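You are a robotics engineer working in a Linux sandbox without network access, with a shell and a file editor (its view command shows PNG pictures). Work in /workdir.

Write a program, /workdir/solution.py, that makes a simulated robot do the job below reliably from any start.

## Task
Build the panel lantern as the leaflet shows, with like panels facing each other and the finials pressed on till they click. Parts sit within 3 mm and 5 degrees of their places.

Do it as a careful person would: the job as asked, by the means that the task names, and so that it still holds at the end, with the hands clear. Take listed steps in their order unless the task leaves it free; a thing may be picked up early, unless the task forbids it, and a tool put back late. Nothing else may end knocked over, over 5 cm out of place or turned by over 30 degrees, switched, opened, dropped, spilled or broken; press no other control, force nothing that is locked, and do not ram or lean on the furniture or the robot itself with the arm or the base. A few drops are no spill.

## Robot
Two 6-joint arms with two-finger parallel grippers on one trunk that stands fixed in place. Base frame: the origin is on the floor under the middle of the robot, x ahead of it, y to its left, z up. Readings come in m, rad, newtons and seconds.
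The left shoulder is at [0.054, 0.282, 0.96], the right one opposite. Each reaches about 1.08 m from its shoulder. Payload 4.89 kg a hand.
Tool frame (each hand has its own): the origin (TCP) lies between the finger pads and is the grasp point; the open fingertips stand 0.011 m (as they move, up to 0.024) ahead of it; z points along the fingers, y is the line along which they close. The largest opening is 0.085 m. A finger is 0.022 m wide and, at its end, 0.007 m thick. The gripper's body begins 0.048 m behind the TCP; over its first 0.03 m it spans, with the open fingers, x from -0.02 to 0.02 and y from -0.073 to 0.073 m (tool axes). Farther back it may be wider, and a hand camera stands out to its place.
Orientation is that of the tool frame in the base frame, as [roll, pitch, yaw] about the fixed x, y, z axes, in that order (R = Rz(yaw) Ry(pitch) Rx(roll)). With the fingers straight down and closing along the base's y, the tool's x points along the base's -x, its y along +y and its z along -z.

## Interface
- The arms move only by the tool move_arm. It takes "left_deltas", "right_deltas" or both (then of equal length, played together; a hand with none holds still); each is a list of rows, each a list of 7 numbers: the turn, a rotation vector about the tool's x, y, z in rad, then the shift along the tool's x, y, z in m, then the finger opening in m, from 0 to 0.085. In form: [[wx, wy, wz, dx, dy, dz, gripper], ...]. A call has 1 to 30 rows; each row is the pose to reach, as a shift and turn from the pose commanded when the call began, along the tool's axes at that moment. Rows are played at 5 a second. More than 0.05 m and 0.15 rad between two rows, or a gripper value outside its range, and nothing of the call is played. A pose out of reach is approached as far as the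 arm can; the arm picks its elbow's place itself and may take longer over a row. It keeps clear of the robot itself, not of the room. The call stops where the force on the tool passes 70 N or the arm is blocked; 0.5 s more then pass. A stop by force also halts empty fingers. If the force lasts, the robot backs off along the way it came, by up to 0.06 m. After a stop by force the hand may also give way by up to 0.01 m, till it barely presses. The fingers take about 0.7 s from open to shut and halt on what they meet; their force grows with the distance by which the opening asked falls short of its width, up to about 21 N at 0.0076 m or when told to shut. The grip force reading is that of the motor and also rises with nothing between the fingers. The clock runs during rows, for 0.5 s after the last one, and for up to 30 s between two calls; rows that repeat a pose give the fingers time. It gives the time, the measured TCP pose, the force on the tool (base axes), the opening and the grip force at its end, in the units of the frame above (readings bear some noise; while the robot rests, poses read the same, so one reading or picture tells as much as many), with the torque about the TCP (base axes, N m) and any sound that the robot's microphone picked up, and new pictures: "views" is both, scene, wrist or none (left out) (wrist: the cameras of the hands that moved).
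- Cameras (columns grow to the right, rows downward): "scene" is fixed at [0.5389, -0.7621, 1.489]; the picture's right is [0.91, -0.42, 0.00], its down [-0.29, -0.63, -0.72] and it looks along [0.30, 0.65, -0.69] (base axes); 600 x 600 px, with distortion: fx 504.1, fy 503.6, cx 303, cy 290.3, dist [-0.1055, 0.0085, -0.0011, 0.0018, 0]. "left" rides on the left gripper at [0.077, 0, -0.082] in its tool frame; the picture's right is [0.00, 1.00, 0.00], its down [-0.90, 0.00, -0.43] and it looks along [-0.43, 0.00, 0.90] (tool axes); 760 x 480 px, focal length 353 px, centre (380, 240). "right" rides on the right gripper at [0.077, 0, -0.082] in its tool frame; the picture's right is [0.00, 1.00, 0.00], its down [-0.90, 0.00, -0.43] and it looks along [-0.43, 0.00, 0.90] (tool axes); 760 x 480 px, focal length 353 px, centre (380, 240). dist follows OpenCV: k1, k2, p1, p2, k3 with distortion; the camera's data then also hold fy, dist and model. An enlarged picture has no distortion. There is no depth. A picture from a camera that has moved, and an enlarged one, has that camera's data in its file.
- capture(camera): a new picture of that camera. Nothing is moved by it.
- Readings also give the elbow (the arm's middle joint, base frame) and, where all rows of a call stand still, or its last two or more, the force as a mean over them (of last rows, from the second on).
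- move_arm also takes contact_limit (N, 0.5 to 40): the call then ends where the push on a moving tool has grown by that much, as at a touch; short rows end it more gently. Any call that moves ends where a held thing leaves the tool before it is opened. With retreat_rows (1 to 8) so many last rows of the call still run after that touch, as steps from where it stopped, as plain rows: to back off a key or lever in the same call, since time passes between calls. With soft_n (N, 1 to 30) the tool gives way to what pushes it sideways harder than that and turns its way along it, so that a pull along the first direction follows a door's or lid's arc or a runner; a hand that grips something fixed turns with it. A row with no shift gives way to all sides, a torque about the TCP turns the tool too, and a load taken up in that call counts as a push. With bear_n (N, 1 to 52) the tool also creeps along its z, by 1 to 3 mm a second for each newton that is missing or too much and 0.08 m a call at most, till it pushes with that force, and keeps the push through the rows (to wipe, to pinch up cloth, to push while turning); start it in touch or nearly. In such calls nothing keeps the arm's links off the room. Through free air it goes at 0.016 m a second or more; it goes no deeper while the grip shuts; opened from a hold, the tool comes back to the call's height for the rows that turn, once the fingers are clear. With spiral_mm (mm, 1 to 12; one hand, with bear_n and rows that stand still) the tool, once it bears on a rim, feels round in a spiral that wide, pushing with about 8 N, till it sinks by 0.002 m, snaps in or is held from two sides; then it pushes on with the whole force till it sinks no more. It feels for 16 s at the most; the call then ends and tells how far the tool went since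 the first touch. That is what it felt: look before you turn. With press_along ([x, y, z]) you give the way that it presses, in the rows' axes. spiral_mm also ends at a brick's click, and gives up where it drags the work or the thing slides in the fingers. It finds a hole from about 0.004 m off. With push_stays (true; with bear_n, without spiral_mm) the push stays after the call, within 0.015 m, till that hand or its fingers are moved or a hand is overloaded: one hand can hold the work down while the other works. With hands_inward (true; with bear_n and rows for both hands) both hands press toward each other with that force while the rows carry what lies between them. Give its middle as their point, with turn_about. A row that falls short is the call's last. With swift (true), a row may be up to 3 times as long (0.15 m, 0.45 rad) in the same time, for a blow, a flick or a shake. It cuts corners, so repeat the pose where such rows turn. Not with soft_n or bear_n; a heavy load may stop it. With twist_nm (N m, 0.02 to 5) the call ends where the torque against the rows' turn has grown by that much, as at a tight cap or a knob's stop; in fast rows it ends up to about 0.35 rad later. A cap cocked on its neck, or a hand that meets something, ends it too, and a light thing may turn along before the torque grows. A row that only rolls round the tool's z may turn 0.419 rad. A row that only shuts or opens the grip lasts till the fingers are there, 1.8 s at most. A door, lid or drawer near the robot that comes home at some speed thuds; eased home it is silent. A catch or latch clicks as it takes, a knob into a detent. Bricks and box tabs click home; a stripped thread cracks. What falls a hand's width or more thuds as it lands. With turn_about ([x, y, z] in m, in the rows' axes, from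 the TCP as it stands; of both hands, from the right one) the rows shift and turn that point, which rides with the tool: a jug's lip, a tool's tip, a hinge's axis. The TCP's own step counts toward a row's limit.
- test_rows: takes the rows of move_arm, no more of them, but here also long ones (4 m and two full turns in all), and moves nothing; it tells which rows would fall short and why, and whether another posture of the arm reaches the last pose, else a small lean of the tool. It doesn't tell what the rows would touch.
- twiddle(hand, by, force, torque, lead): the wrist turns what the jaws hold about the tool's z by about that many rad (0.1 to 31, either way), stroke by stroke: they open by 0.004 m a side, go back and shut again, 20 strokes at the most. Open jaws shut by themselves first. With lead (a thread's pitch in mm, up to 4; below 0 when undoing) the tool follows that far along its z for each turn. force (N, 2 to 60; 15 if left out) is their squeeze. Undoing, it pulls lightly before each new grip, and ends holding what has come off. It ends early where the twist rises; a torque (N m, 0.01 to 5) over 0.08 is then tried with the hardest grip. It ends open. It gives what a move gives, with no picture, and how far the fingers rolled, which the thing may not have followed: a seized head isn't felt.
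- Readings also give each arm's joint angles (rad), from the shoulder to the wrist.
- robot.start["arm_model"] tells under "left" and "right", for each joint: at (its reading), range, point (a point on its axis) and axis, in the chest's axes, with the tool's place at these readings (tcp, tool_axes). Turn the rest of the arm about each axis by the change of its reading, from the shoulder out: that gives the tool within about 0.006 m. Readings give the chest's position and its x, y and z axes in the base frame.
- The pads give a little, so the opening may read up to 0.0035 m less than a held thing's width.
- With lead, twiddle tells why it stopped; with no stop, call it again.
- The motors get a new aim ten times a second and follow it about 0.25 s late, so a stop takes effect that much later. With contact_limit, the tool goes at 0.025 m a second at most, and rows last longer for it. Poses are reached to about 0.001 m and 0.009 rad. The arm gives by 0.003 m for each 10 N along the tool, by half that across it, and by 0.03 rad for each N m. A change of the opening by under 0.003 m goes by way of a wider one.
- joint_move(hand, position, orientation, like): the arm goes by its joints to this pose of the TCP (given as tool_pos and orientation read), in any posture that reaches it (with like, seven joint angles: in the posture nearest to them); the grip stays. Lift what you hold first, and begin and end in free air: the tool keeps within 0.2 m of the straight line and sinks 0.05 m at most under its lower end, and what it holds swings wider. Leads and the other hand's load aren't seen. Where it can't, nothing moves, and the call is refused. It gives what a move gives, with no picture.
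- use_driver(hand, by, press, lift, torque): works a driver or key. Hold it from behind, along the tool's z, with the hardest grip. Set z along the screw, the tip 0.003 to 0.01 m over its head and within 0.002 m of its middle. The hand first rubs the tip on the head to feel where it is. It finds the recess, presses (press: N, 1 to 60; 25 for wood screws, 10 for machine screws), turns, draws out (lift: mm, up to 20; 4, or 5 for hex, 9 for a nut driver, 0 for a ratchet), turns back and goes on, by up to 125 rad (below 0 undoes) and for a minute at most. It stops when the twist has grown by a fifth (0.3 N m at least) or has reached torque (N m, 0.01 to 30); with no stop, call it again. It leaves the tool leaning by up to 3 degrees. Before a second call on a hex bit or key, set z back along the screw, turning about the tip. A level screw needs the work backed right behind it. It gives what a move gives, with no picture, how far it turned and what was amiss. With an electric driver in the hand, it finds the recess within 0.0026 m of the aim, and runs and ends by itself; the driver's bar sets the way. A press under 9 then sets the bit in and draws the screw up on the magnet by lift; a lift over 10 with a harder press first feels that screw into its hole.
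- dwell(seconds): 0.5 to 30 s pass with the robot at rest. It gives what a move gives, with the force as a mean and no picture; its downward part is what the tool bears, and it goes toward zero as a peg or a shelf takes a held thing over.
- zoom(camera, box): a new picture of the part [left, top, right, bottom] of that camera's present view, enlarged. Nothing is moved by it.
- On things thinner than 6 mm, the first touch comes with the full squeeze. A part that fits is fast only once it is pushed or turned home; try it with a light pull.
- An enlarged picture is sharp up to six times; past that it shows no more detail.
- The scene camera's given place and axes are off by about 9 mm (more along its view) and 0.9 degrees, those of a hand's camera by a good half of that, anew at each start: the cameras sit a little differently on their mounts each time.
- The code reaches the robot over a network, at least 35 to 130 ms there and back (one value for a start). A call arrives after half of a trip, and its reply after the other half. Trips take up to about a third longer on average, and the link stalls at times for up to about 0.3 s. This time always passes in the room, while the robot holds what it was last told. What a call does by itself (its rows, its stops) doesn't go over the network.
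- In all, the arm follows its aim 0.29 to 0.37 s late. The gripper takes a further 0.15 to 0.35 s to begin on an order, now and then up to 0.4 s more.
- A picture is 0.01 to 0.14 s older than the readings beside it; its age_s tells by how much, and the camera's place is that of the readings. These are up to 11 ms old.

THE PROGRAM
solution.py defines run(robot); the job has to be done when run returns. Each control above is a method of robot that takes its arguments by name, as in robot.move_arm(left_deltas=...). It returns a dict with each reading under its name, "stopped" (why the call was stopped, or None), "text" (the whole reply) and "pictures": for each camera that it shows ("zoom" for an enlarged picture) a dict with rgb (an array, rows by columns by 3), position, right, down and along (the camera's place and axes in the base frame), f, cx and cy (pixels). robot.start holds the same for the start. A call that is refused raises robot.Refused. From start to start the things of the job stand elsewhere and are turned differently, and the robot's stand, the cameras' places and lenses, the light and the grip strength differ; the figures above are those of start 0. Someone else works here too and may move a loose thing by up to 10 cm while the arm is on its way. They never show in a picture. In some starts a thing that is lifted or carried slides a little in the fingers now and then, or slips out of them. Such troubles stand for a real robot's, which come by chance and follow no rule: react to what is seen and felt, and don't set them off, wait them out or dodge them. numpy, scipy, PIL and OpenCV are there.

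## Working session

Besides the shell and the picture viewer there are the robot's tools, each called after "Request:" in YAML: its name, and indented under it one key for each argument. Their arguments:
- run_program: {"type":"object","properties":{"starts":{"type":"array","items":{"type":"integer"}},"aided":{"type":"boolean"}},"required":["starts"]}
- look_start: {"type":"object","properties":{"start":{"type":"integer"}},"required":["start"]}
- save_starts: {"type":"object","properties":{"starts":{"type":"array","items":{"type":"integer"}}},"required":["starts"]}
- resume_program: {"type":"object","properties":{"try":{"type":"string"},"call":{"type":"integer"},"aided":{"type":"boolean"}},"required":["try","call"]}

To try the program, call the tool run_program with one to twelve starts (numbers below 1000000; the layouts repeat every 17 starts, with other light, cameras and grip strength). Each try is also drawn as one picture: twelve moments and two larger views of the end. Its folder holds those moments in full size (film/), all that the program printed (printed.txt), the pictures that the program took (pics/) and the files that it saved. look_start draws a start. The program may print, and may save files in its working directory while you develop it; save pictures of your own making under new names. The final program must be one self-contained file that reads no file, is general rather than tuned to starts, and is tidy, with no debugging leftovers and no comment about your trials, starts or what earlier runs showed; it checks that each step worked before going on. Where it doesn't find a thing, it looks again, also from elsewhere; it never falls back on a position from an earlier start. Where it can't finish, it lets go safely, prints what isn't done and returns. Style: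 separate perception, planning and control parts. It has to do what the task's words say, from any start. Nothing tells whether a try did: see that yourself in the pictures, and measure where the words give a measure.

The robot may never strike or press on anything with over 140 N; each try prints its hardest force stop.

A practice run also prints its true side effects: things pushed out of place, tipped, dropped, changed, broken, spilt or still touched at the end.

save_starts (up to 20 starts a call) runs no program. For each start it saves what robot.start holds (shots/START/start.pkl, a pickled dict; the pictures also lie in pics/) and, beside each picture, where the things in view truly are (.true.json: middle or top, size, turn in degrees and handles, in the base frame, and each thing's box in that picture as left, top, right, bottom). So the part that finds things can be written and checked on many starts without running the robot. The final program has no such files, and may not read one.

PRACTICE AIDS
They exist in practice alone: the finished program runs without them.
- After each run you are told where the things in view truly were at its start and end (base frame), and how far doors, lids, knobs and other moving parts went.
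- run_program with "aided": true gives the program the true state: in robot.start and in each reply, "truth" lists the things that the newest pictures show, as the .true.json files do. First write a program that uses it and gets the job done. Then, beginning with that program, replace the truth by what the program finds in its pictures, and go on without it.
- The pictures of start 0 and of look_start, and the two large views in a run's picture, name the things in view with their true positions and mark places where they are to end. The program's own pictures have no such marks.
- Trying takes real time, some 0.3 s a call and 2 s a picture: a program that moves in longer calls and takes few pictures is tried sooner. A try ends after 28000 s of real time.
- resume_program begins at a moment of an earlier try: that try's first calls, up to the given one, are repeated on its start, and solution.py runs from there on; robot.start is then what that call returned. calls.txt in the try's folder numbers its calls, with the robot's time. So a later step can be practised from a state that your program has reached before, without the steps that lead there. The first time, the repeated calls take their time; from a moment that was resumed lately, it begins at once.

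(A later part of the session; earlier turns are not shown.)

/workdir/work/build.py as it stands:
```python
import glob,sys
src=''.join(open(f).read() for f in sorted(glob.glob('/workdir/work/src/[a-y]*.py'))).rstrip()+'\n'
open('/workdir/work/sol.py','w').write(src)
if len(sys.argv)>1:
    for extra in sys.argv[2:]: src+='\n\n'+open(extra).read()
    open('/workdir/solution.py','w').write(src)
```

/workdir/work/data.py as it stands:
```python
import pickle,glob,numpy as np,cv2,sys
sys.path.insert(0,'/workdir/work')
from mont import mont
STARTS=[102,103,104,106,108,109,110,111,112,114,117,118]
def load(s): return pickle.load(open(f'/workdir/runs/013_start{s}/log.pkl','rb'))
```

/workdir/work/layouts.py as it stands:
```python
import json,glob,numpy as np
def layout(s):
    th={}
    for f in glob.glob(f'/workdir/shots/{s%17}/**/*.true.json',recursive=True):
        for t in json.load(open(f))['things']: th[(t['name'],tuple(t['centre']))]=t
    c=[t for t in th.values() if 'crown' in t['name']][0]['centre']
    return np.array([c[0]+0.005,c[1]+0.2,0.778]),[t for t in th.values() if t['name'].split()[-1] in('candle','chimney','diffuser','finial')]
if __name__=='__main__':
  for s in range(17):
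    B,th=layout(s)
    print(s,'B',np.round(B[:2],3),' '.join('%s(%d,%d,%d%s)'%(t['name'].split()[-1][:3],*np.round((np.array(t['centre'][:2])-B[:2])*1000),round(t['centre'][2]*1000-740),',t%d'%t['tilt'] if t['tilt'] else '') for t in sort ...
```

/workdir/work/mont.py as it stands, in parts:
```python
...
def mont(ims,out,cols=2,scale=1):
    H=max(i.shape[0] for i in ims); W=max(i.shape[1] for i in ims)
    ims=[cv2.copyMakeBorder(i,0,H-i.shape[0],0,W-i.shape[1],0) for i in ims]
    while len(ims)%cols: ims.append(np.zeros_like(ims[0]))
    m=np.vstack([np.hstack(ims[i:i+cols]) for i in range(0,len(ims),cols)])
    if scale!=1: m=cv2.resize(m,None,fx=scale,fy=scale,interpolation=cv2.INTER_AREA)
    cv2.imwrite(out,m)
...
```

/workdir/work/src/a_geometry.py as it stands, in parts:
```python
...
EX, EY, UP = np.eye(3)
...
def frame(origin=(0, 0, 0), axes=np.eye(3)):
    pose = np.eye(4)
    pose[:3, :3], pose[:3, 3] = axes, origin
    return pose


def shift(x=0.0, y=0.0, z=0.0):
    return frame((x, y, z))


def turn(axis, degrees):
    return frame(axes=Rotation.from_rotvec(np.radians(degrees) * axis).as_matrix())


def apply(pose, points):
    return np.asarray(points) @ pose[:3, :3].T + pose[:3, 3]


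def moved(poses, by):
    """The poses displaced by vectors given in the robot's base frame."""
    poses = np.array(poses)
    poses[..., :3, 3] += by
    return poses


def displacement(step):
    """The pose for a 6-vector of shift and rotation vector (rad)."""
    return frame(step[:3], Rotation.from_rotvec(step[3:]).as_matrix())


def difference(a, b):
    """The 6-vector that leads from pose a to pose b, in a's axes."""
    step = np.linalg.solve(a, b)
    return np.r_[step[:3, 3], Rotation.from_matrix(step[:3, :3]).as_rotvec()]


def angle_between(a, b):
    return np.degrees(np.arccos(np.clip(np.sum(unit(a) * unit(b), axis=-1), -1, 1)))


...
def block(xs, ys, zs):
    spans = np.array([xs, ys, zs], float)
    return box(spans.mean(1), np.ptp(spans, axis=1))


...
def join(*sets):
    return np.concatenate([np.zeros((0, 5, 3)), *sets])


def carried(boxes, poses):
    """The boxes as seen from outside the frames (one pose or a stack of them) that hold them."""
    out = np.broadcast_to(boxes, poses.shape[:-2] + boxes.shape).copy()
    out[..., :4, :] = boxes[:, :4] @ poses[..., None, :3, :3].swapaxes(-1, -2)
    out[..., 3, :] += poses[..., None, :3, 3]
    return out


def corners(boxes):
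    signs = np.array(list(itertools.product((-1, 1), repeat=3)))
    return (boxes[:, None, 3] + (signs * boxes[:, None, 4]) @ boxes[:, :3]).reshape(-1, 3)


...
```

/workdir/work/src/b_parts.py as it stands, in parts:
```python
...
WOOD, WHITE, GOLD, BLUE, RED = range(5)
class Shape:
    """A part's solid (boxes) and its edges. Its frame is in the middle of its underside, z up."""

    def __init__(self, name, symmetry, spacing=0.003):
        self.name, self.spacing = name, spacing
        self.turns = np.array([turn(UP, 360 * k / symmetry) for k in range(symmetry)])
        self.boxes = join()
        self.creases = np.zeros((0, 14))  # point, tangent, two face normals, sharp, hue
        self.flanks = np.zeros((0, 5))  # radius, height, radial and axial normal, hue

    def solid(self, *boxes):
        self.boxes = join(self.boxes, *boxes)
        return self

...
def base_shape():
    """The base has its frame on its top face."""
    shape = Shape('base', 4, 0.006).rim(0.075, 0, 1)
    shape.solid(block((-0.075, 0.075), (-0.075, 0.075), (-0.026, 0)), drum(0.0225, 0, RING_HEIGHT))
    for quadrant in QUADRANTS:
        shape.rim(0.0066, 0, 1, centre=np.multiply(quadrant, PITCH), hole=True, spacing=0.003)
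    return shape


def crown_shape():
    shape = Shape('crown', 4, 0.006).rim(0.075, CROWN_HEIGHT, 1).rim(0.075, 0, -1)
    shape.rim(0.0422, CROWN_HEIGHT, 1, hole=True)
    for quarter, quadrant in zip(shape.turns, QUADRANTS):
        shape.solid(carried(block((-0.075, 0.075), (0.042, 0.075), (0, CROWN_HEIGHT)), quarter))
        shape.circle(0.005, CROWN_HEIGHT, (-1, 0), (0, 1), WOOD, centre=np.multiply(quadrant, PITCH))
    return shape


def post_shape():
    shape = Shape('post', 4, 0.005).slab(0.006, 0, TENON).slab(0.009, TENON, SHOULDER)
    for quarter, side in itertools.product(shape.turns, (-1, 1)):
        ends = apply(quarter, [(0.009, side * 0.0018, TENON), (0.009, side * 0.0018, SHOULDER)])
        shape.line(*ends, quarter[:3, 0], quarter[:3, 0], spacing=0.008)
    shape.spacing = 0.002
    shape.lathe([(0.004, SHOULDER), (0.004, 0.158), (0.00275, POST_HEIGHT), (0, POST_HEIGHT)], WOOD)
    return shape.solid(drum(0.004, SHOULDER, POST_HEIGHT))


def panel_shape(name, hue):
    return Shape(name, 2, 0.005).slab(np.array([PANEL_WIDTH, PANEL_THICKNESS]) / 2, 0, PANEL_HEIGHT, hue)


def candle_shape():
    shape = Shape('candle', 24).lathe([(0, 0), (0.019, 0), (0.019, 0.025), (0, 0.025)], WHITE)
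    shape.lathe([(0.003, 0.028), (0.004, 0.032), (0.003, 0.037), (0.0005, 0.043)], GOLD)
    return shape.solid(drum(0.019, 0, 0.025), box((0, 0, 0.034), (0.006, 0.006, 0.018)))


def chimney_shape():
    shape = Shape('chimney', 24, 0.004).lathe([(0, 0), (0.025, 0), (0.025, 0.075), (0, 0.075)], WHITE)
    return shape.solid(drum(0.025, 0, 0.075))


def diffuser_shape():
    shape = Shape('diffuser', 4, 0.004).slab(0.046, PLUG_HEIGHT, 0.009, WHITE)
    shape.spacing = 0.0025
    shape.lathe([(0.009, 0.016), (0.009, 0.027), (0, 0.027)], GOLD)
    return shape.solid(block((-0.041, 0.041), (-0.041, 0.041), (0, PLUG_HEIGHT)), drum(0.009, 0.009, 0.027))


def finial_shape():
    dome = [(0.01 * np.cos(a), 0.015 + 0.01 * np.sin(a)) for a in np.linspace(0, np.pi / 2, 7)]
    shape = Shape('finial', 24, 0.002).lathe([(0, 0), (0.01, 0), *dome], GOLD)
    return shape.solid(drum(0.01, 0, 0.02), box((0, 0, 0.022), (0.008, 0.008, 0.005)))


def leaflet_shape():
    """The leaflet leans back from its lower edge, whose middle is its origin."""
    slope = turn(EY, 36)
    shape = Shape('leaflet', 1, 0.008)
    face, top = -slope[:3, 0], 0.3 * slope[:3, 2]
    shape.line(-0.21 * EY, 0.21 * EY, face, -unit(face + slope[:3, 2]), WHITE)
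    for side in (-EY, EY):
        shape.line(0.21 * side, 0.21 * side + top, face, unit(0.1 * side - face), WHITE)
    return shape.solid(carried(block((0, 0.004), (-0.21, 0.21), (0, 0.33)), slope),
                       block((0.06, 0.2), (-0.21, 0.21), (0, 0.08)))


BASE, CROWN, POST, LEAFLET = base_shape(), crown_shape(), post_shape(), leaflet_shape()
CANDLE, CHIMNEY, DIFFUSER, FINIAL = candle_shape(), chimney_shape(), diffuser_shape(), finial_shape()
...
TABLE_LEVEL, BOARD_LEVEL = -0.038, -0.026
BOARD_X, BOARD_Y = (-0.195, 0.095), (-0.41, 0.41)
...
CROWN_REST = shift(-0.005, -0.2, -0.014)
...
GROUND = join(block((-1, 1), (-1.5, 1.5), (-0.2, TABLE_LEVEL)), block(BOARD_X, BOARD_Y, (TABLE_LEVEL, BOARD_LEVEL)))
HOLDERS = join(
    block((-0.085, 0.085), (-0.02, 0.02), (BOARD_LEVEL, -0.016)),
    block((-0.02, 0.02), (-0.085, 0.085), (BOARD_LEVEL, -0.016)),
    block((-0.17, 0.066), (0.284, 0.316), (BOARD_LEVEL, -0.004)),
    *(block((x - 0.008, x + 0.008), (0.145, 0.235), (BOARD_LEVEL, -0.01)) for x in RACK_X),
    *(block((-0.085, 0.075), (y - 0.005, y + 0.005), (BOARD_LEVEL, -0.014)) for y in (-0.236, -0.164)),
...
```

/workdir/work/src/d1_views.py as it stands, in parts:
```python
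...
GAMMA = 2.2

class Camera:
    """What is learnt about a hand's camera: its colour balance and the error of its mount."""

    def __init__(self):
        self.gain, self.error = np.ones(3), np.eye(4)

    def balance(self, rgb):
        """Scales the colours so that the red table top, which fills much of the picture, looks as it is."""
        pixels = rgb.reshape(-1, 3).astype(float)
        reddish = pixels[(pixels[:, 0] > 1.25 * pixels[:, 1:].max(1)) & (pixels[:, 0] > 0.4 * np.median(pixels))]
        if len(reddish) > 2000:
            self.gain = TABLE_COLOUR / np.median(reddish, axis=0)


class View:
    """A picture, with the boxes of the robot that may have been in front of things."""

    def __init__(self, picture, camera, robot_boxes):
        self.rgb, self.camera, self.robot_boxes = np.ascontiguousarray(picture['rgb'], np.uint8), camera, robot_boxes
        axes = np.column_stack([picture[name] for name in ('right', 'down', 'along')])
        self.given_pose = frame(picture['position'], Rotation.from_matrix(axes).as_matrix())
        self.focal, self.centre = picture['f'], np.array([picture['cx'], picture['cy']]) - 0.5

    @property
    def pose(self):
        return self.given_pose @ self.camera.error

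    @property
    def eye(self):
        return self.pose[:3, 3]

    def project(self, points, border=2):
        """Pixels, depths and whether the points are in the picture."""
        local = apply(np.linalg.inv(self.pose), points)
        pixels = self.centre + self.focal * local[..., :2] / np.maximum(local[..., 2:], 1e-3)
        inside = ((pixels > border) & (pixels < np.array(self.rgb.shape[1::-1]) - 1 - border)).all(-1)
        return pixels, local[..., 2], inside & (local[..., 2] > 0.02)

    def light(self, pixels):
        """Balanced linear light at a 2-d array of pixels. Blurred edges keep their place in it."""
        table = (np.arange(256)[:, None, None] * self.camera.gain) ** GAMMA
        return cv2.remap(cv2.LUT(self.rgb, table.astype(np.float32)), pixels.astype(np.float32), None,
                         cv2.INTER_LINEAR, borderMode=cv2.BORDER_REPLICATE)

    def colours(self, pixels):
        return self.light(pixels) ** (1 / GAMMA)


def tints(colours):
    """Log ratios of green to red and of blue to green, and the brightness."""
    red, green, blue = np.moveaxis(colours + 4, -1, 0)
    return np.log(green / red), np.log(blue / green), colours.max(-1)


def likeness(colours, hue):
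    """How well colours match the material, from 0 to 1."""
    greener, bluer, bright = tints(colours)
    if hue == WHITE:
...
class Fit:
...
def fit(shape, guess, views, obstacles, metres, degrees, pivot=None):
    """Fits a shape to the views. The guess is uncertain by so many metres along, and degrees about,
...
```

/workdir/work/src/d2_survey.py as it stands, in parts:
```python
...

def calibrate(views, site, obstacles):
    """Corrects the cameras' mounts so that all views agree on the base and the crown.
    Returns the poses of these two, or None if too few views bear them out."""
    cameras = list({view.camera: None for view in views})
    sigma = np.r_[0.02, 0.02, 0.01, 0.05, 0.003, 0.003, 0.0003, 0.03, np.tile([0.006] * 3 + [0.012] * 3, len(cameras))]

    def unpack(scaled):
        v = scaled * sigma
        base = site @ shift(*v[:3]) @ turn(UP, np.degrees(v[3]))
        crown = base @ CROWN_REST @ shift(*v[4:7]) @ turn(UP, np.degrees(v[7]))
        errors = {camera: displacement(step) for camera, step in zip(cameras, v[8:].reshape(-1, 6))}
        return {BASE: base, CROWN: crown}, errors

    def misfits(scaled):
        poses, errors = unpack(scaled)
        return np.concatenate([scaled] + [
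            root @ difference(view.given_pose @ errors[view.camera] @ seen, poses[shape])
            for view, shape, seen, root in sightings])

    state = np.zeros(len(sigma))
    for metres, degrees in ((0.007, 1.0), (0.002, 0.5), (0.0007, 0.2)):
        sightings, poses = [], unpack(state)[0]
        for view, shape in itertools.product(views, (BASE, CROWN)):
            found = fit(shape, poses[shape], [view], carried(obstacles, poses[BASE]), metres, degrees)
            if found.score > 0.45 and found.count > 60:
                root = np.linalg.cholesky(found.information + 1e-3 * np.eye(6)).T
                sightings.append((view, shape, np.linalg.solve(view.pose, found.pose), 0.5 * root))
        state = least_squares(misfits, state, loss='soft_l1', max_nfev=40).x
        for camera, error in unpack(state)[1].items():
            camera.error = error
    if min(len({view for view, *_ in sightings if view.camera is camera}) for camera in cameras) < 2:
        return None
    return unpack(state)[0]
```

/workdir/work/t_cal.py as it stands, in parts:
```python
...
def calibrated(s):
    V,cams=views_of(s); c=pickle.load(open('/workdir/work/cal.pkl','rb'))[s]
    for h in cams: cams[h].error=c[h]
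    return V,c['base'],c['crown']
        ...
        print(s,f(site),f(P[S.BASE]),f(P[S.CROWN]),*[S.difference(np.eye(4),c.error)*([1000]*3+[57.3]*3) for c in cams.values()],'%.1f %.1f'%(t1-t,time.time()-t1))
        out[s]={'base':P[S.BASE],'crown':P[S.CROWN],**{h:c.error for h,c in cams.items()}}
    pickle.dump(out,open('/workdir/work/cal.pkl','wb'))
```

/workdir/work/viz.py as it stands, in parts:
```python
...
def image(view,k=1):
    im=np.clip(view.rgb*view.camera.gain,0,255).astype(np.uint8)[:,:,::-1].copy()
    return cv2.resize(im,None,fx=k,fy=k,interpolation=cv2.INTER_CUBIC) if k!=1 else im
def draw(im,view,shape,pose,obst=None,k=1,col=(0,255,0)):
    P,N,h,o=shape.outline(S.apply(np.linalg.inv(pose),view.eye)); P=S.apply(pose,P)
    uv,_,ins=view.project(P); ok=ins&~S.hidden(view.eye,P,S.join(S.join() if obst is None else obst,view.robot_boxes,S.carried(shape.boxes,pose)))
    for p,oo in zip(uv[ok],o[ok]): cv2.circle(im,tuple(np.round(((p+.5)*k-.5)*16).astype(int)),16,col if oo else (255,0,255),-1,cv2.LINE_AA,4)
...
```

```bash
cd /workdir/work; export OMP_NUM_THREADS=1; df -h /workdir | tail -1; python3 - <<'EOF'
p='src/d1_views.py'; s=open(p).read()
s=s.replace('''class Camera:
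    """What is learnt about a hand's camera: its colour balance and the error of its mount."""

    def __init__(self):
        self.gain, self.error = np.ones(3), np.eye(4)
''','''class Camera:
    """What is learnt about a hand's camera: its colour balance, the error of its mount, and the
    offset that takes its arm's readings into the frame that both arms share."""

    def __init__(self):
        self.gain, self.error, self.offset = np.ones(3), np.eye(4), np.eye(4)
''')
s=s.replace("return self.given_pose @ self.camera.error","return self.camera.offset @ self.given_pose @ self.camera.error")
s=s.replace('''        return self.light(pixels) ** (1 / GAMMA)
''','''        return self.light(pixels) ** (1 / GAMMA)

    def uncovered(self, points, boxes):
        """The points' pixels, and whether these are in the picture and show none of the boxes."""
        mask = np.zeros(self.rgb.shape[:2], np.uint8)
        outlines, depths, _ = self.project(corners(join(boxes, self.robot_boxes)).reshape(-1, 8, 3))
        for outline in outlines[depths.min(1) > 0.01]:
            cv2.fillConvexPoly(mask, cv2.convexHull(np.clip(outline, -9000, 9000).astype(np.int32)), 1)
        pixels, _, inside = self.project(points)
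        mask = cv2.remap(cv2.dilate(mask, np.ones((5, 5))), pixels.astype(np.float32), None, cv2.INTER_NEAREST)
        return pixels, inside & (mask == 0)
''')
open(p,'w').write(s)

p='src/b_parts.py'; s=open(p).read()
s=s.replace('''    def __init__(self, name, symmetry, spacing=0.003):
        self.name, self.spacing = name, spacing
''','''    def __init__(self, name, hue, symmetry, spacing=0.003):
        self.name, self.hue, self.spacing = name, hue, spacing
''')
for a,b in (("Shape('base', 4","Shape('base', WOOD, 4"),("Shape('crown', 4","Shape('crown', WOOD, 4"),("Shape('post', 4","Shape('post', WOOD, 4"),("Shape(name, 2","Shape(name, hue, 2"),
  ("Shape('candle', 24","Shape('candle', WHITE, 24"),("Shape('chimney', 24","Shape('chimney', WHITE, 24"),("Shape('diffuser', 4","Shape('diffuser', WHITE, 4"),("Shape('finial', 24","Shape('finial', GOLD, 24"),("Shape('leaflet', 1","Shape('leaflet', WHITE, 1")):
    assert a in s; s=s.replace(a,b)
s=s.replace('''    def solid(self, *boxes):''','''    @property
    def height(self):
        return corners(self.boxes)[:, 2].max()

    def solid(self, *boxes):''')
open(p,'w').write(s)
EOF
cat > src/c2_scene.py <<'EOF'
# ======================================================================================
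# The scene: what is known to stand where
# ======================================================================================

@dataclass(eq=False)
class Part:
    shape: Shape
    pose: np.ndarray

    @property
    def boxes(self):
        return carried(self.shape.boxes, self.pose)

    @property
    def middle(self):
        return apply(self.pose, UP * self.shape.height / 2)

    @property
    def points(self):
        """The corners of a box round the part, and its middle."""
        own = corners(self.shape.boxes)
        return np.vstack([apply(self.pose, corners(block(*zip(own.min(0), own.max(0))))), self.middle])


class Scene:
    def __init__(self, site):
        self.site = site
        self.base = Part(BASE, site)
        self.parts = [self.base]
        self.built = {}  # (shape, number of its place) -> part

    def loose(self, shape):
        return [part for part in self.parts if part.shape is shape and part not in self.built.values()]

    def things(self, *without):
        return join(carried(HOLDERS, self.site), *(part.boxes for part in self.parts if part not in without))

    def obstacles(self, *without):
        return join(carried(GROUND, self.site), self.things(*without))

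    def floor(self, x, y):
        """The points on the board or the table at these places of the board's plan."""
        on_board = (x > BOARD_X[0]) & (x < BOARD_X[1]) & (abs(y) < BOARD_Y[1])
        return apply(self.site, np.stack([x, y, np.where(on_board, BOARD_LEVEL, TABLE_LEVEL)], -1))


EOF
git mv 2>/dev/null; mv src/c_robot.py src/c1_robot.py
python3 - <<'EOF'
p='/workdir/work/src/d2_survey.py'; s=open(p).read()
s=s[:s.index('def calibrate')]+'''def calibrate(views, site, obstacles):
    """Corrects the cameras' mounts and the arms' offsets so that all views agree on the base and the
    crown. Returns the poses of these two, or None if too few views bear them out."""
    cameras = list(dict.fromkeys(view.camera for view in views))
    sigma = np.r_[0.02, 0.02, 0.01, 0.001, 0.001, 0.05, 0.003, 0.003, 0.0003, 0.03,
                  np.tile(np.repeat([0.006, 0.012, 0.001, 0.001], 3), len(cameras))]

    def unpack(scaled):
        """Sets the cameras' corrections and gives the poses."""
        v = scaled * sigma
        for camera, (error, offset) in zip(cameras, v[10:].reshape(-1, 2, 6)):
            camera.error, camera.offset = displacement(error), site @ displacement(offset) @ np.linalg.inv(site)
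        base = site @ displacement(v[:6])
        return {BASE: base, CROWN: base @ CROWN_REST @ displacement(np.r_[v[6:9], 0, 0, v[9]])}

    def misfits(scaled):
        poses = unpack(scaled)
        wanted = np.array([poses[shape] for _, shape, _, _ in sightings])
        misses = difference(np.array([view.pose @ seen for view, _, seen, _ in sightings]), wanted)
        return np.r_[scaled, np.einsum('nij,nj->ni', [root for *_, root in sightings], misses).ravel()]

    state = np.zeros(len(sigma))
    for metres, degrees in ((0.007, 1.0), (0.0015, 0.4)):
        sightings, poses = [], unpack(state)
        for view, shape in itertools.product(views, (BASE, CROWN)):
            found = fit(shape, poses[shape], [view], carried(obstacles, poses[BASE]), metres, degrees)
            if found.score > 0.45 and found.count > 60:
                root = np.linalg.cholesky(found.information + 1e-3 * np.eye(6)).T
                sightings.append((view, shape, np.linalg.solve(view.pose, found.pose), root))
        if min(len({view for view, *_ in sightings if view.camera is camera}) for camera in cameras) < 2:
            return None
        state = least_squares(misfits, state, loss='soft_l1', max_nfev=30).x
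    return unpack(state)


def find_leaflet(views, scene):
    """The leaflet, as the place behind the board where its sheet covers most white."""
    sheet = np.array([(0.59 * up, 0.21 * across, 0.81 * up) for up in (0.012, 0.05, 0.12) for across in (-0.93, 0, 0.93)])
    round_it = np.vstack([sheet[:3] - 0.025 * EX, sheet[3::3] - 0.03 * EY, sheet[5::3] + 0.03 * EY])
    rng = np.random.default_rng(0)
    best, spread = np.array([0.2, 0, 0]), np.array([0.08, 0.25, 0.25])
    for _ in range(4):
        trials = np.vstack([best, best + spread * rng.normal(size=(1500, 3))])
        poses = scene.site @ displacement(np.insert(trials, [2, 2, 2], [TABLE_LEVEL, 0, 0], axis=1))
        points = np.vstack([sheet, round_it]) @ poses[:, :3, :3].swapaxes(1, 2) + poses[:, None, :3, 3]
        white = share_of(WHITE, points, views, scene.things())
        votes = white[:, :len(sheet)].mean(1) - white[:, len(sheet):].mean(1)
        best, spread = trials[votes.argmax()], 0.4 * spread
    if votes.max() < 0.2:
        return None
    return Part(LEAFLET, fit(LEAFLET, poses[votes.argmax()], views, scene.things(), (0.01, 0.01, 0.001), (0.1, 0.1, 3)).pose)


def share_of(hue, points, views, known):
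    """For a 2-d array of points, the share of the views that show this material there."""
    votes, seen = np.zeros((2, *points.shape[:2]))
    for view in views:
        pixels, free = view.uncovered(points, known)
        votes += free * likeness(view.colours(pixels), hue)
        seen += free
    return votes / (seen + 0.4)


def spots(shape, views, scene, cell=0.005):
    """Places on the table where there may be such a part, the likeliest first."""
    height, size = BULK[shape]
    floor = scene.floor(*np.meshgrid(np.arange(-0.33, 0.3, cell), np.arange(-0.65, 0.65, cell)))
    share = ndimage.gaussian_filter(share_of(shape.hue, floor + height * UP, views, scene.things()), 0.3 * size / cell)
    peaks = (share == ndimage.maximum_filter(share, round(1.5 * size / cell))) & (share > 0.3)
    return floor[peaks][np.argsort(-share[peaks])]


def lying(shape, radius, headings):
    return [turn(UP, heading) @ shift(z=radius) @ turn(EY, 90) @ shift(z=-shape.height / 2) for heading in headings]


# The height and the width of each part's bulk, and the ways in which it comes to rest.
BULK = {DIFFUSER: (0.009, 0.08), CHIMNEY: (0.035, 0.045), CANDLE: (0.02, 0.035), FINIAL: (0.012, 0.016)}
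RESTS = {DIFFUSER: [turn(UP, heading) @ shift(z=0.002) for heading in (0, 30, 60)],
         CHIMNEY: [np.eye(4), *lying(CHIMNEY, 0.025, range(0, 180, 30))],
         CANDLE: [shift(z=0.002), *lying(CANDLE, 0.019, range(0, 360, 45))],
         FINIAL: [np.eye(4), *lying(FINIAL, 0.01, range(0, 360, 60))]}
SURE = 0.5  # the least score of a fit that is believed


def find_parts(shape, count, views, scene):
    """Adds up to so many parts of this shape, which the scene doesn't know yet, to the scene."""
    found = []
    for spot in spots(shape, views, scene)[:count + 2]:
        near = sorted((view for view in views if view.project(spot, 10)[2]),
                      key=lambda view: np.linalg.norm(view.eye - spot) / view.focal)[:4]
        best = Fit(None)
        for rest in RESTS[shape]:
            guess = Part(shape, moved(rest, spot))
            best = max(best, fit(shape, guess.pose, near, scene.things(), 0.005, 12, frame(guess.middle)),
                       key=lambda result: result.score)
            if best.score > 0.75:
                break
        found.append(best)
        if sum(result.score > 0.65 for result in found) == count:
            break
    parts = []
    for result in sorted(found, key=lambda result: -result.score):
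        part = Part(shape, result.pose)
        if result.score > SURE and len(parts) < count and all(np.linalg.norm(part.middle - p.middle) > 0.018 for p in parts):
            parts.append(part)
    scene.parts += parts
    return parts


'''
open(p,'w').write(s)
p='/workdir/work/src/a_geometry.py'; s=open(p).read()
s=s.replace('''    pose = np.eye(4)
    pose[:3, :3], pose[:3, 3] = axes, origin
    return pose
''','''    pose = np.tile(np.eye(4), (*np.shape(axes)[:-2], 1, 1))
    pose[..., :3, :3], pose[..., :3, 3] = axes, origin
    return pose
''')
s=s.replace("frame(step[:3], Rotation.from_rotvec(step[3:]).as_matrix())","frame(step[..., :3], Rotation.from_rotvec(step[..., 3:]).as_matrix())")
s=s.replace("return np.r_[step[:3, 3], Rotation.from_matrix(step[:3, :3]).as_rotvec()]","return np.concatenate([step[..., :3, 3], Rotation.from_matrix(step[..., :3, :3]).as_rotvec()], -1)")
open(p,'w').write(s)
p='/workdir/work/t_cal.py'; s=open(p).read()
s=s.replace("for h in cams: cams[h].error=c[h]","for h in cams: cams[h].error,cams[h].offset=c[h]").replace("{h:c.error for","{h:(c.error,c.offset) for")
open(p,'w').write(s)
EOF
python3 build.py; python3 t_cal.py | cut -c1-70,140-; cat > t_det.py <<'EOF'
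from t_cal import *
for s in (STARTS if len(sys.argv)<2 else map(int,sys.argv[1:])):
    V,base,crown=calibrated(s); B,th=layout(s); sc=S.Scene(base); sc.parts+=[S.Part(S.CROWN,crown)]+[S.Part(S.POST,base@X) for X in S.POST_RESTS]+[S.Part(S.RED_PANEL,base@X) for X in S.PANEL_RESTS]
    C=[v for v in V if v.tag in('over','cal')]; t=time.time()
    L=S.find_leaflet(C,sc); print(s,'leaflet',None if L is None else (np.round((L.pose[:3,3]-B)*1000),round(np.degrees(np.arctan2(L.pose[1,0],L.pose[0,0])))),'%.1f'%(time.time()-t),end=' ')
    if L: sc.parts.append(L)
    for shape,n in ((S.DIFFUSER,1),(S.CHIMNEY,1),(S.CANDLE,1),(S.FINIAL,4)):
        t=time.time(); ps=S.find_parts(shape,n,C,sc)
        print('|',shape.name[:3],'%.1fs'%(time.time()-t),end=' ')
        for p in ps:
            tr=min((x for x in th if shape.name in x['name']),key=lambda x:np.linalg.norm(x['centre']-p.middle))
            print('%.1f/%d(%d)/%.2f'%(np.linalg.norm(p.middle-tr['centre']+[0,0,0.0013])*1000,S.angle_between(p.pose[:3,2],S.UP),tr['tilt'],S.fit(shape,p.pose,C,sc.things(p),0.001,2).score),end=' ')
        if len(ps)<n: print('MISSING',end=' ')
    print()
    ims=[]
    for v in C[:2]:
        im=image(v,1)
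        for p in sc.parts: draw(im,v,p.shape,p.pose,sc.things(p))
        ims.append(im)
    mont(ims,'d%d.png'%s)
EOF
python3 t_det.py
```

```text
/dev/vda        252G  2.0G   80G   3% /
102 [5. 0. 0. 0.] [-0.17 -0.38 -1.39  0.03] [  -5.06 -200.51  -15.2   8  0.45  0.22] 0.6 3.3
103 [3. 0. 0. 0.] [-0.38 -0.2  -1.75 -0.  ] [  -5.36 -200.47  -15.64  3 -0.14  0.16] 0.5 4.1
104 [3. 0. 0. 0.] [-0.49 -0.86 -1.81  0.02] [  -5.38 -201.07  -15.67  9 -0.08 -0.07] 0.5 4.4
106 [-1.  0.  0.  0.] [ 0.72 -0.37 -1.35 -0.07] [  -4.53 -200.55  -15.-0.1   0.13  0.66] 0.5 2.8
108 [3. 0. 0. 0.] [ 0.06 -0.28 -1.52 -0.  ] [  -4.84 -200.46  -15.43  7  0.01 -0.25] 0.6 4.8
109 [ 3. -4.  0.  0.] [ 0.52 -0.77 -1.66 -0.07] [  -4.63 -200.99  -15.-0.07  0.44  0.13] 0.7 4.7
110 [3. 0. 0. 0.] [-0.11 -0.15 -1.9   0.02] [  -4.89 -200.36  -15.93     0.16  0.01] 0.5 4.2
111 [3. 4. 0. 0.] [ 0.28 -0.69 -1.05 -0.01] [  -4.79 -200.95  -14.84  9 -0.29 -0.49] 0.6 3.8
112 [-1.  4.  0.  0.] [-0.28 -1.14 -1.59 -0.02] [  -5.21 -201.35  -15.-0.34 -0.47  0.23] 0.5 4.7
114 [-1.  0.  0.  0.] [-0.24 -0.19 -1.3   0.  ] [  -5.13 -200.41  -15. 0.02 -0.03  0.41] 0.5 4.6
117 [3. 2. 0. 0.] [ 0.08 -0.94 -2.47 -0.  ] [  -4.92 -201.09  -16.14  -0.34  -0.01  -0.32] 0.5 5.2
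118 [-5.  0.  0.  0.] [-0.02  0.   -2.63 -0.02] [  -5.1  -200.08  -16.-0.3  -0.97 -0.26] 0.5 4.4
102 leaflet (array([ 178., -142.,  -34.]), 6) 0.7 | dif 1.4s MISSING | chi 3.6s MISSING | can 3.7s MISSING | fin 4.4s 1.1/2(0)/0.77 0.6/3(0)/0.69 1.0/3(0)/0.67 0.4/1(0)/0.65 
103 leaflet (array([ 207., -100.,  -34.]), 3) 1.0 | dif 2.0s MISSING | chi 4.1s MISSING | can 4.2s MISSING | fin 5.8s 0.5/0(0)/0.67 0.5/1(0)/0.65 0.7/3(0)/0.64 0.9/89(89)/0.54 
104 leaflet (array([198.,  73., -34.]), 1) 0.9 | dif 2.0s MISSING | chi 3.8s MISSING | can 4.1s MISSING | fin 3.2s 0.9/4(0)/0.88 1.2/2(0)/0.77 1.1/2(0)/0.73 1.0/1(0)/0.64 
106 leaflet (array([ 176., -105.,  -34.]), -18) 0.7 | dif 0.8s 2.6/1(0)/0.60 | chi 3.8s 3.1/0(0)/0.53 | can 3.3s MISSING | fin 4.2s 1.3/9(0)/0.73 0.8/0(0)/0.69 1.0/1(0)/0.69 0.7/0(0)/0.69 
108 leaflet (array([198., -31., -34.]), -19) 0.9 | dif 2.6s 1.8/1(0)/0.51 | chi 4.0s 0.9/0(0)/0.47 | can 4.1s MISSING | fin 2.9s 0.6/1(0)/0.76 0.3/1(0)/0.65 0.8/7(0)/0.64 0.2/1(0)/0.63 
109 leaflet (array([203., -83., -33.]), 3) 0.8 | dif 1.2s 1.0/8(8)/0.55 | chi 3.1s 1.3/0(0)/0.52 | can 2.6s MISSING | fin 2.6s 1.3/5(0)/0.69 0.7/1(0)/0.63 0.8/0(0)/0.66 0.8/0(0)/0.63 
110 leaflet (array([191., -85., -34.]), 2) 0.5 | dif 1.6s 1.6/1(0)/0.58 | chi 2.2s 0.9/0(0)/0.50 | can 3.5s MISSING | fin 2.2s 0.7/0(0)/0.76 0.6/3(0)/0.69 0.9/12(0)/0.59 0.3/1(0)/0.64 
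111 leaflet (array([157., -28., -34.]), -12) 0.5 | dif 1.2s 2.7/12(12)/0.64 | chi 1.4s 1.8/0(0)/0.59 | can 1.6s 1.0/4(0)/0.50 | fin 2.8s 0.9/2(0)/0.63 0.9/1(0)/0.62 0.6/91(89)/0.55 1.9/19(0)/0.57 
112 leaflet (array([194., -86., -34.]), 14) 0.6 | dif 0.6s MISSING | chi 0.9s MISSING | can 2.9s MISSING | fin 3.1s 1.3/2(0)/0.70 1.2/2(0)/0.68 1.2/1(0)/0.68 1.1/0(0)/0.64 
114 leaflet (array([209.,   9., -34.]), 0) 0.5 | dif 0.9s 1.8/0(0)/0.53 | chi 1.9s MISSING | can 2.1s MISSING | fin 2.7s 0.4/1(0)/0.65 0.5/0(0)/0.67 0.6/4(0)/0.69 0.5/89(87)/0.63 
117 leaflet (array([171.,  18., -36.]), 14) 0.6 | dif 1.4s MISSING | chi 2.2s MISSING | can 2.5s MISSING | fin 4.3s 1.5/2(0)/0.68 1.2/4(0)/0.68 1.2/4(0)/0.68 1.2/1(0)/0.64 
118 leaflet (array([184.,   8., -36.]), 9) 0.6 | dif 1.8s MISSING | chi 1.1s 0.9/16(15)/0.67 | can 2.9s MISSING | fin 3.5s 1.0/2(0)/0.64 0.4/3(0)/0.62 0.6/1(0)/0.65 1.3/12(0)/0.58 
```

```bash
cd /workdir/work; export OMP_NUM_THREADS=1; cat > t_col.py <<'EOF'
from t_cal import *
ims=[]
for s in (102,103,104,112,117,118):
    V,base,crown=calibrated(s); B,th=layout(s)
    for name in ('chimney','candle','diffuser'):
        v=[v for v in V if name in v.tag][0]
        im=image(v); c=v.rgb*v.camera.gain; 
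        uv=v.project(np.array([t['centre'] for t in th if name in t['name']][0]))[0].astype(int)
        sl=np.s_[max(0,uv[1]-130):uv[1]+130,max(0,uv[0]-150):uv[0]+150]
        w=S.likeness(c,S.WHITE)[sl]; ims+=[im[sl],np.repeat((w*255).astype(np.uint8)[...,None],3,2)]
        g,b,br=S.tints(c[uv[1]-25:uv[1]+25,uv[0]-25:uv[0]+25]); print(s,name,v.camera.gain,np.percentile(g,[10,50,90]),np.percentile(b,[10,50,90]),np.median(br).round())
mont(ims,'m.png',6,0.8)
EOF
python3 t_col.py
```

```text
102 chimney [0.92 0.99 1.05] [0.07 0.07 0.07] [0.05 0.06 0.06] 267.0
102 candle [1.24 1.27 1.24] [-0.08  0.07  0.08] [-0.69 -0.06 -0.04] 273.0
102 diffuser [0.92 0.99 1.05] [-0.27 -0.18  0.02] [-1.35 -1.14 -0.06] 191.0
103 chimney [1.17 1.26 1.31] [-0.03  0.04  0.06] [-0.17 -0.03  0.02] 232.0
103 candle [1.17 1.26 1.31] [-0.11  0.04  0.05] [-0.75 -0.04 -0.01] 284.0
103 diffuser [1.17 1.26 1.31] [-0.24 -0.13  0.03] [-1.38 -1.2  -0.06] 211.0
104 chimney [1.04 1.13 1.21] [0.06 0.07 0.07] [0.01 0.02 0.02] 274.0
104 candle [1.33 1.43 1.4 ] [-0.12  0.05  0.06] [-0.86 -0.07 -0.03] 298.0
104 diffuser [1.04 1.13 1.21] [-0.26 -0.17  0.02] [-1.4  -1.26 -0.09] 204.0
112 chimney [1.09 1.2  1.24] [-0.44 -0.04  0.08] [-0.2  -0.12  0.02] 87.0
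112 candle [1.09 1.2  1.24] [-0.14  0.05  0.06] [-0.95 -0.09 -0.05] 230.0
112 diffuser [1.09 1.2  1.24] [-0.28 -0.17  0.03] [-1.42 -1.26 -0.08] 174.0
117 chimney [2.43 2.86 3.26] [0.13 0.14 0.15] [0.09 0.1  0.11] 306.0
117 candle [1.16 1.23 1.31] [-0.15  0.02  0.03] [-0.87 -0.04 -0.01] 251.0
117 diffuser [2.43 2.86 3.26] [-0.23 -0.09  0.11] [-1.96 -1.28  0.03] 194.0
118 chimney [1.02 1.13 1.21] [-0.01  0.01  0.07] [-0.16 -0.13  0.01] 137.0
118 candle [1.02 1.13 1.21] [-0.1   0.06  0.07] [-0.75 -0.05 -0.02] 255.0
118 diffuser [1.02 1.13 1.21] [-0.23 -0.13  0.04] [-1.38 -1.16 -0.06] 200.0
```

View /workdir/work/m.png

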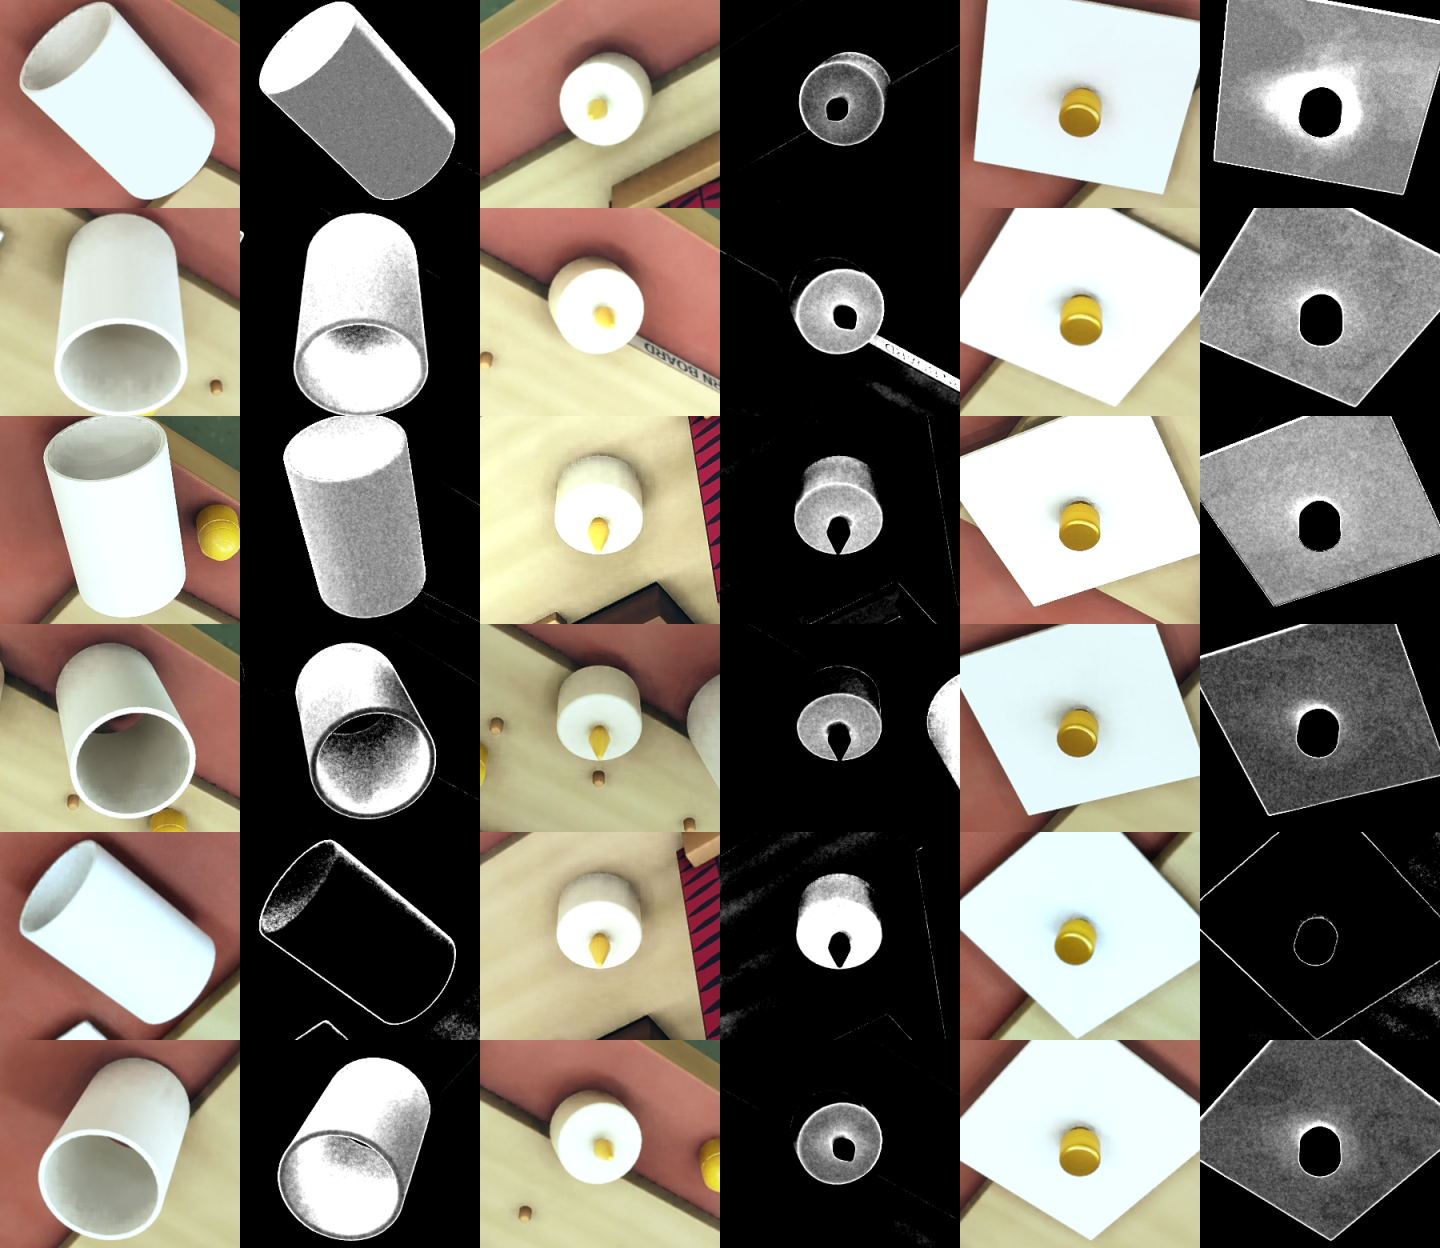

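```bash
cd /workdir/work; export OMP_NUM_THREADS=1; cat > t_col.py <<'EOF'
from t_cal import *
rng=np.random.default_rng(0)
for s in STARTS:
    V,base,crown=calibrated(s); B,th=layout(s)
    for side in S.SIDES:
        C=[v for v in V if v.tag in('over','cal') and v.side==side]
        def col(P,VV=C):
            P=S.apply(base,P)[None]; o=[]
            for v in VV:
                uv,_,ins=v.project(P); o.append(v.colours(uv)[ins])
            return np.concatenate(o)
        f=lambda c:'(%5.2f %5.2f %3d)'%tuple(np.median(x) for x in S.tints(c)) if len(c) else '-'
        bd=col(np.c_[rng.uniform(-.18,-.09,300),rng.uniform(-.3,.1,300),np.full(300,-.026)])
        tb=col(np.c_[rng.uniform(-.25,-.2,300),rng.uniform(-.3,.1,300),np.full(300,-.038)])
        bs=col(np.c_[rng.uniform(-.07,.07,300),rng.uniform(-.07,.07,300),np.full(300,0)])
        lf=col(np.c_[rng.uniform(.24,.26,300),rng.uniform(-.1,.05,300),np.full(300,0.02)])
        red=col(np.c_[np.full(300,-.1495),rng.uniform(.15,.23,300),rng.uniform(0.02,.08,300)])
        blue=col(np.c_[np.full(300,.0455),rng.uniform(.15,.23,300),rng.uniform(0.06,.09,300)])
        print(s,side[0],C[0].camera.gain,'board',f(bd),'table',f(tb),'base',f(bs),'leaf',f(lf),'red',f(red),'blue',f(blue))
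EOF
python3 t_col.py
```

```text
102 l [1.24 1.27 1.24] board ( 0.01 -0.23 239) table (-0.36 -0.11 215) base (-0.26 -0.25 125) leaf ( 0.08 -0.01 273) red (-1.18  0.47 138) blue ( 0.90  0.19 170)
102 r [0.92 0.99 1.05] board (-0.04 -0.21 206) table (-0.41 -0.08 185) base (-0.30 -0.23 119) leaf ( 0.04  0.01 238) red (-0.45  0.39  75) blue ( 0.42  0.14 158)
103 l [1.4  1.54 1.6 ] board ( 0.00 -0.23 239) table (-0.37 -0.11 211) base (-0.28 -0.25 126) leaf ( 0.08 -0.00 278) red (-1.04  0.44 139) blue ( 1.09  0.21 162)
103 r [1.17 1.26 1.31] board (-0.02 -0.22 211) table (-0.40 -0.10 183) base (-0.30 -0.25 119) leaf ( 0.06  0.00 203) red (-1.02  0.44 101) blue ( 0.54  0.14 145)
104 l [1.33 1.43 1.4 ] board (-0.01 -0.22 243) table (-0.39 -0.10 211) base (-0.28 -0.24 133) leaf ( 0.06 -0.01 267) red (-0.98  0.46 138) blue ( 1.12  0.23 169)
104 r [1.04 1.13 1.21] board (-0.02 -0.22 199) table (-0.40 -0.09 172) base (-0.30 -0.24 113) leaf ( 0.05 -0.01  64) red (-0.81  0.39  77) blue ( 0.73  0.17 135)
106 l [1.3  1.39 1.44] board ( 0.01 -0.22 256) table (-0.36 -0.11 222) base (-0.25 -0.25 143) leaf ( 0.19  0.02  62) red (-0.97  0.45 149) blue ( 1.12  0.23 165)
106 r [1.11 1.17 1.22] board (-0.04 -0.23 201) table (-0.41 -0.10 173) base (-0.30 -0.25 116) leaf ( 0.04 -0.01 232) red (-0.86  0.39  58) blue ( 0.73  0.17 137)
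108 l [1.15 1.3  1.42] board (-0.02 -0.22 221) table (-0.38 -0.10 204) base (-0.27 -0.23 124) leaf ( 0.06  0.00 260) red (-1.02  0.42 136) blue ( 0.75  0.19 168)
108 r [1.05 1.12 1.17] board (-0.02 -0.23 197) table (-0.39 -0.10 184) base (-0.28 -0.24 114) leaf ( 0.06 -0.00 229) red (-0.81  0.40  87) blue ( 0.62  0.14 146)
109 l [1.34 1.54 1.66] board (-0.02 -0.21 233) table (-0.38 -0.09 210) base (-0.29 -0.24 134) leaf ( 0.07  0.01 274) red (-1.06  0.44 138) blue ( 1.08  0.23 161)
109 r [0.91 0.95 0.97] board (-0.05 -0.23 184) table (-0.42 -0.11 167) base (-0.31 -0.26 112) leaf ( 0.03 -0.01 206) red (-1.03  0.40  85) blue ( 0.38  0.09 124)
110 l [1.22 1.41 1.54] board (-0.04 -0.22 225) table (-0.40 -0.09 205) base (-0.30 -0.24 124) leaf ( 0.04  0.00 269) red (-1.10  0.47 128) blue ( 0.80  0.21 163)
110 r [1.24 1.3  1.33] board (-0.02 -0.24 208) table (-0.37 -0.09 189) base (-0.28 -0.26 117) leaf ( 0.06 -0.02 138) red (-0.33  0.40  65) blue ( 0.54  0.13 143)
111 l [1.13 1.21 1.29] board (-0.01 -0.22 206) table (-0.38 -0.11 180) base (-0.28 -0.25 126) leaf ( 0.24  0.02  58) red (-1.03  0.42 131) blue ( 0.83  0.17 141)
111 r [1.01 1.08 1.13] board (-0.04 -0.24 191) table (-0.41 -0.12 177) base (-0.30 -0.26 111) leaf ( 0.04 -0.01 232) red (-1.04  0.41  82) blue ( 0.46  0.11 148)
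112 l [1.31 1.43 1.49] board (-0.00 -0.23 237) table (-0.40 -0.11 205) base (-0.28 -0.24 124) leaf ( 0.09  0.00 257) red (-1.01  0.45 152) blue ( 1.14  0.22 166)
112 r [1.09 1.2  1.24] board (-0.02 -0.24 198) table (-0.41 -0.11 167) base (-0.29 -0.25 114) leaf ( 0.07 -0.00 238) red (-0.94  0.44  80) blue ( 0.72  0.16 143)
114 l [1.29 1.37 1.4 ] board (-0.02 -0.24 242) table (-0.38 -0.12 209) base (-0.26 -0.24 122) leaf ( 0.06 -0.03 274) red (-0.97  0.39 142) blue ( 1.06  0.22 159)
114 r [1.36 1.41 1.44] board (-0.02 -0.23 212) table (-0.41 -0.10 172) base (-0.28 -0.24 116) leaf ( 0.06 -0.02 234) red (-0.94  0.44  77) blue ( 0.64  0.15 156)
117 l [1.16 1.23 1.31] board (-0.03 -0.20 240) table (-0.41 -0.09 212) base (-0.31 -0.23 129) leaf ( 0.04  0.01 261) red (-1.07  0.45 130) blue ( 0.95  0.24 158)
117 r [2.43 2.86 3.26] board ( 0.04 -0.18 214) table (-0.40 -0.05 180) base (-0.32 -0.29 111) leaf ( 0.13  0.07 159) red (-1.35  0.56  42) blue ( 0.52  0.20 160)
118 l [1.39 1.49 1.57] board (-0.01 -0.22 245) table (-0.39 -0.10 219) base (-0.30 -0.24 135) leaf ( 0.07  0.01 284) red (-0.95  0.42 131) blue ( 1.13  0.23 163)
118 r [1.02 1.13 1.21] board (-0.01 -0.23 202) table (-0.42 -0.12 173) base (-0.30 -0.26 116) leaf ( 0.07  0.00 130) red (-0.47  0.42  72) blue ( 0.26  0.05 125)
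```

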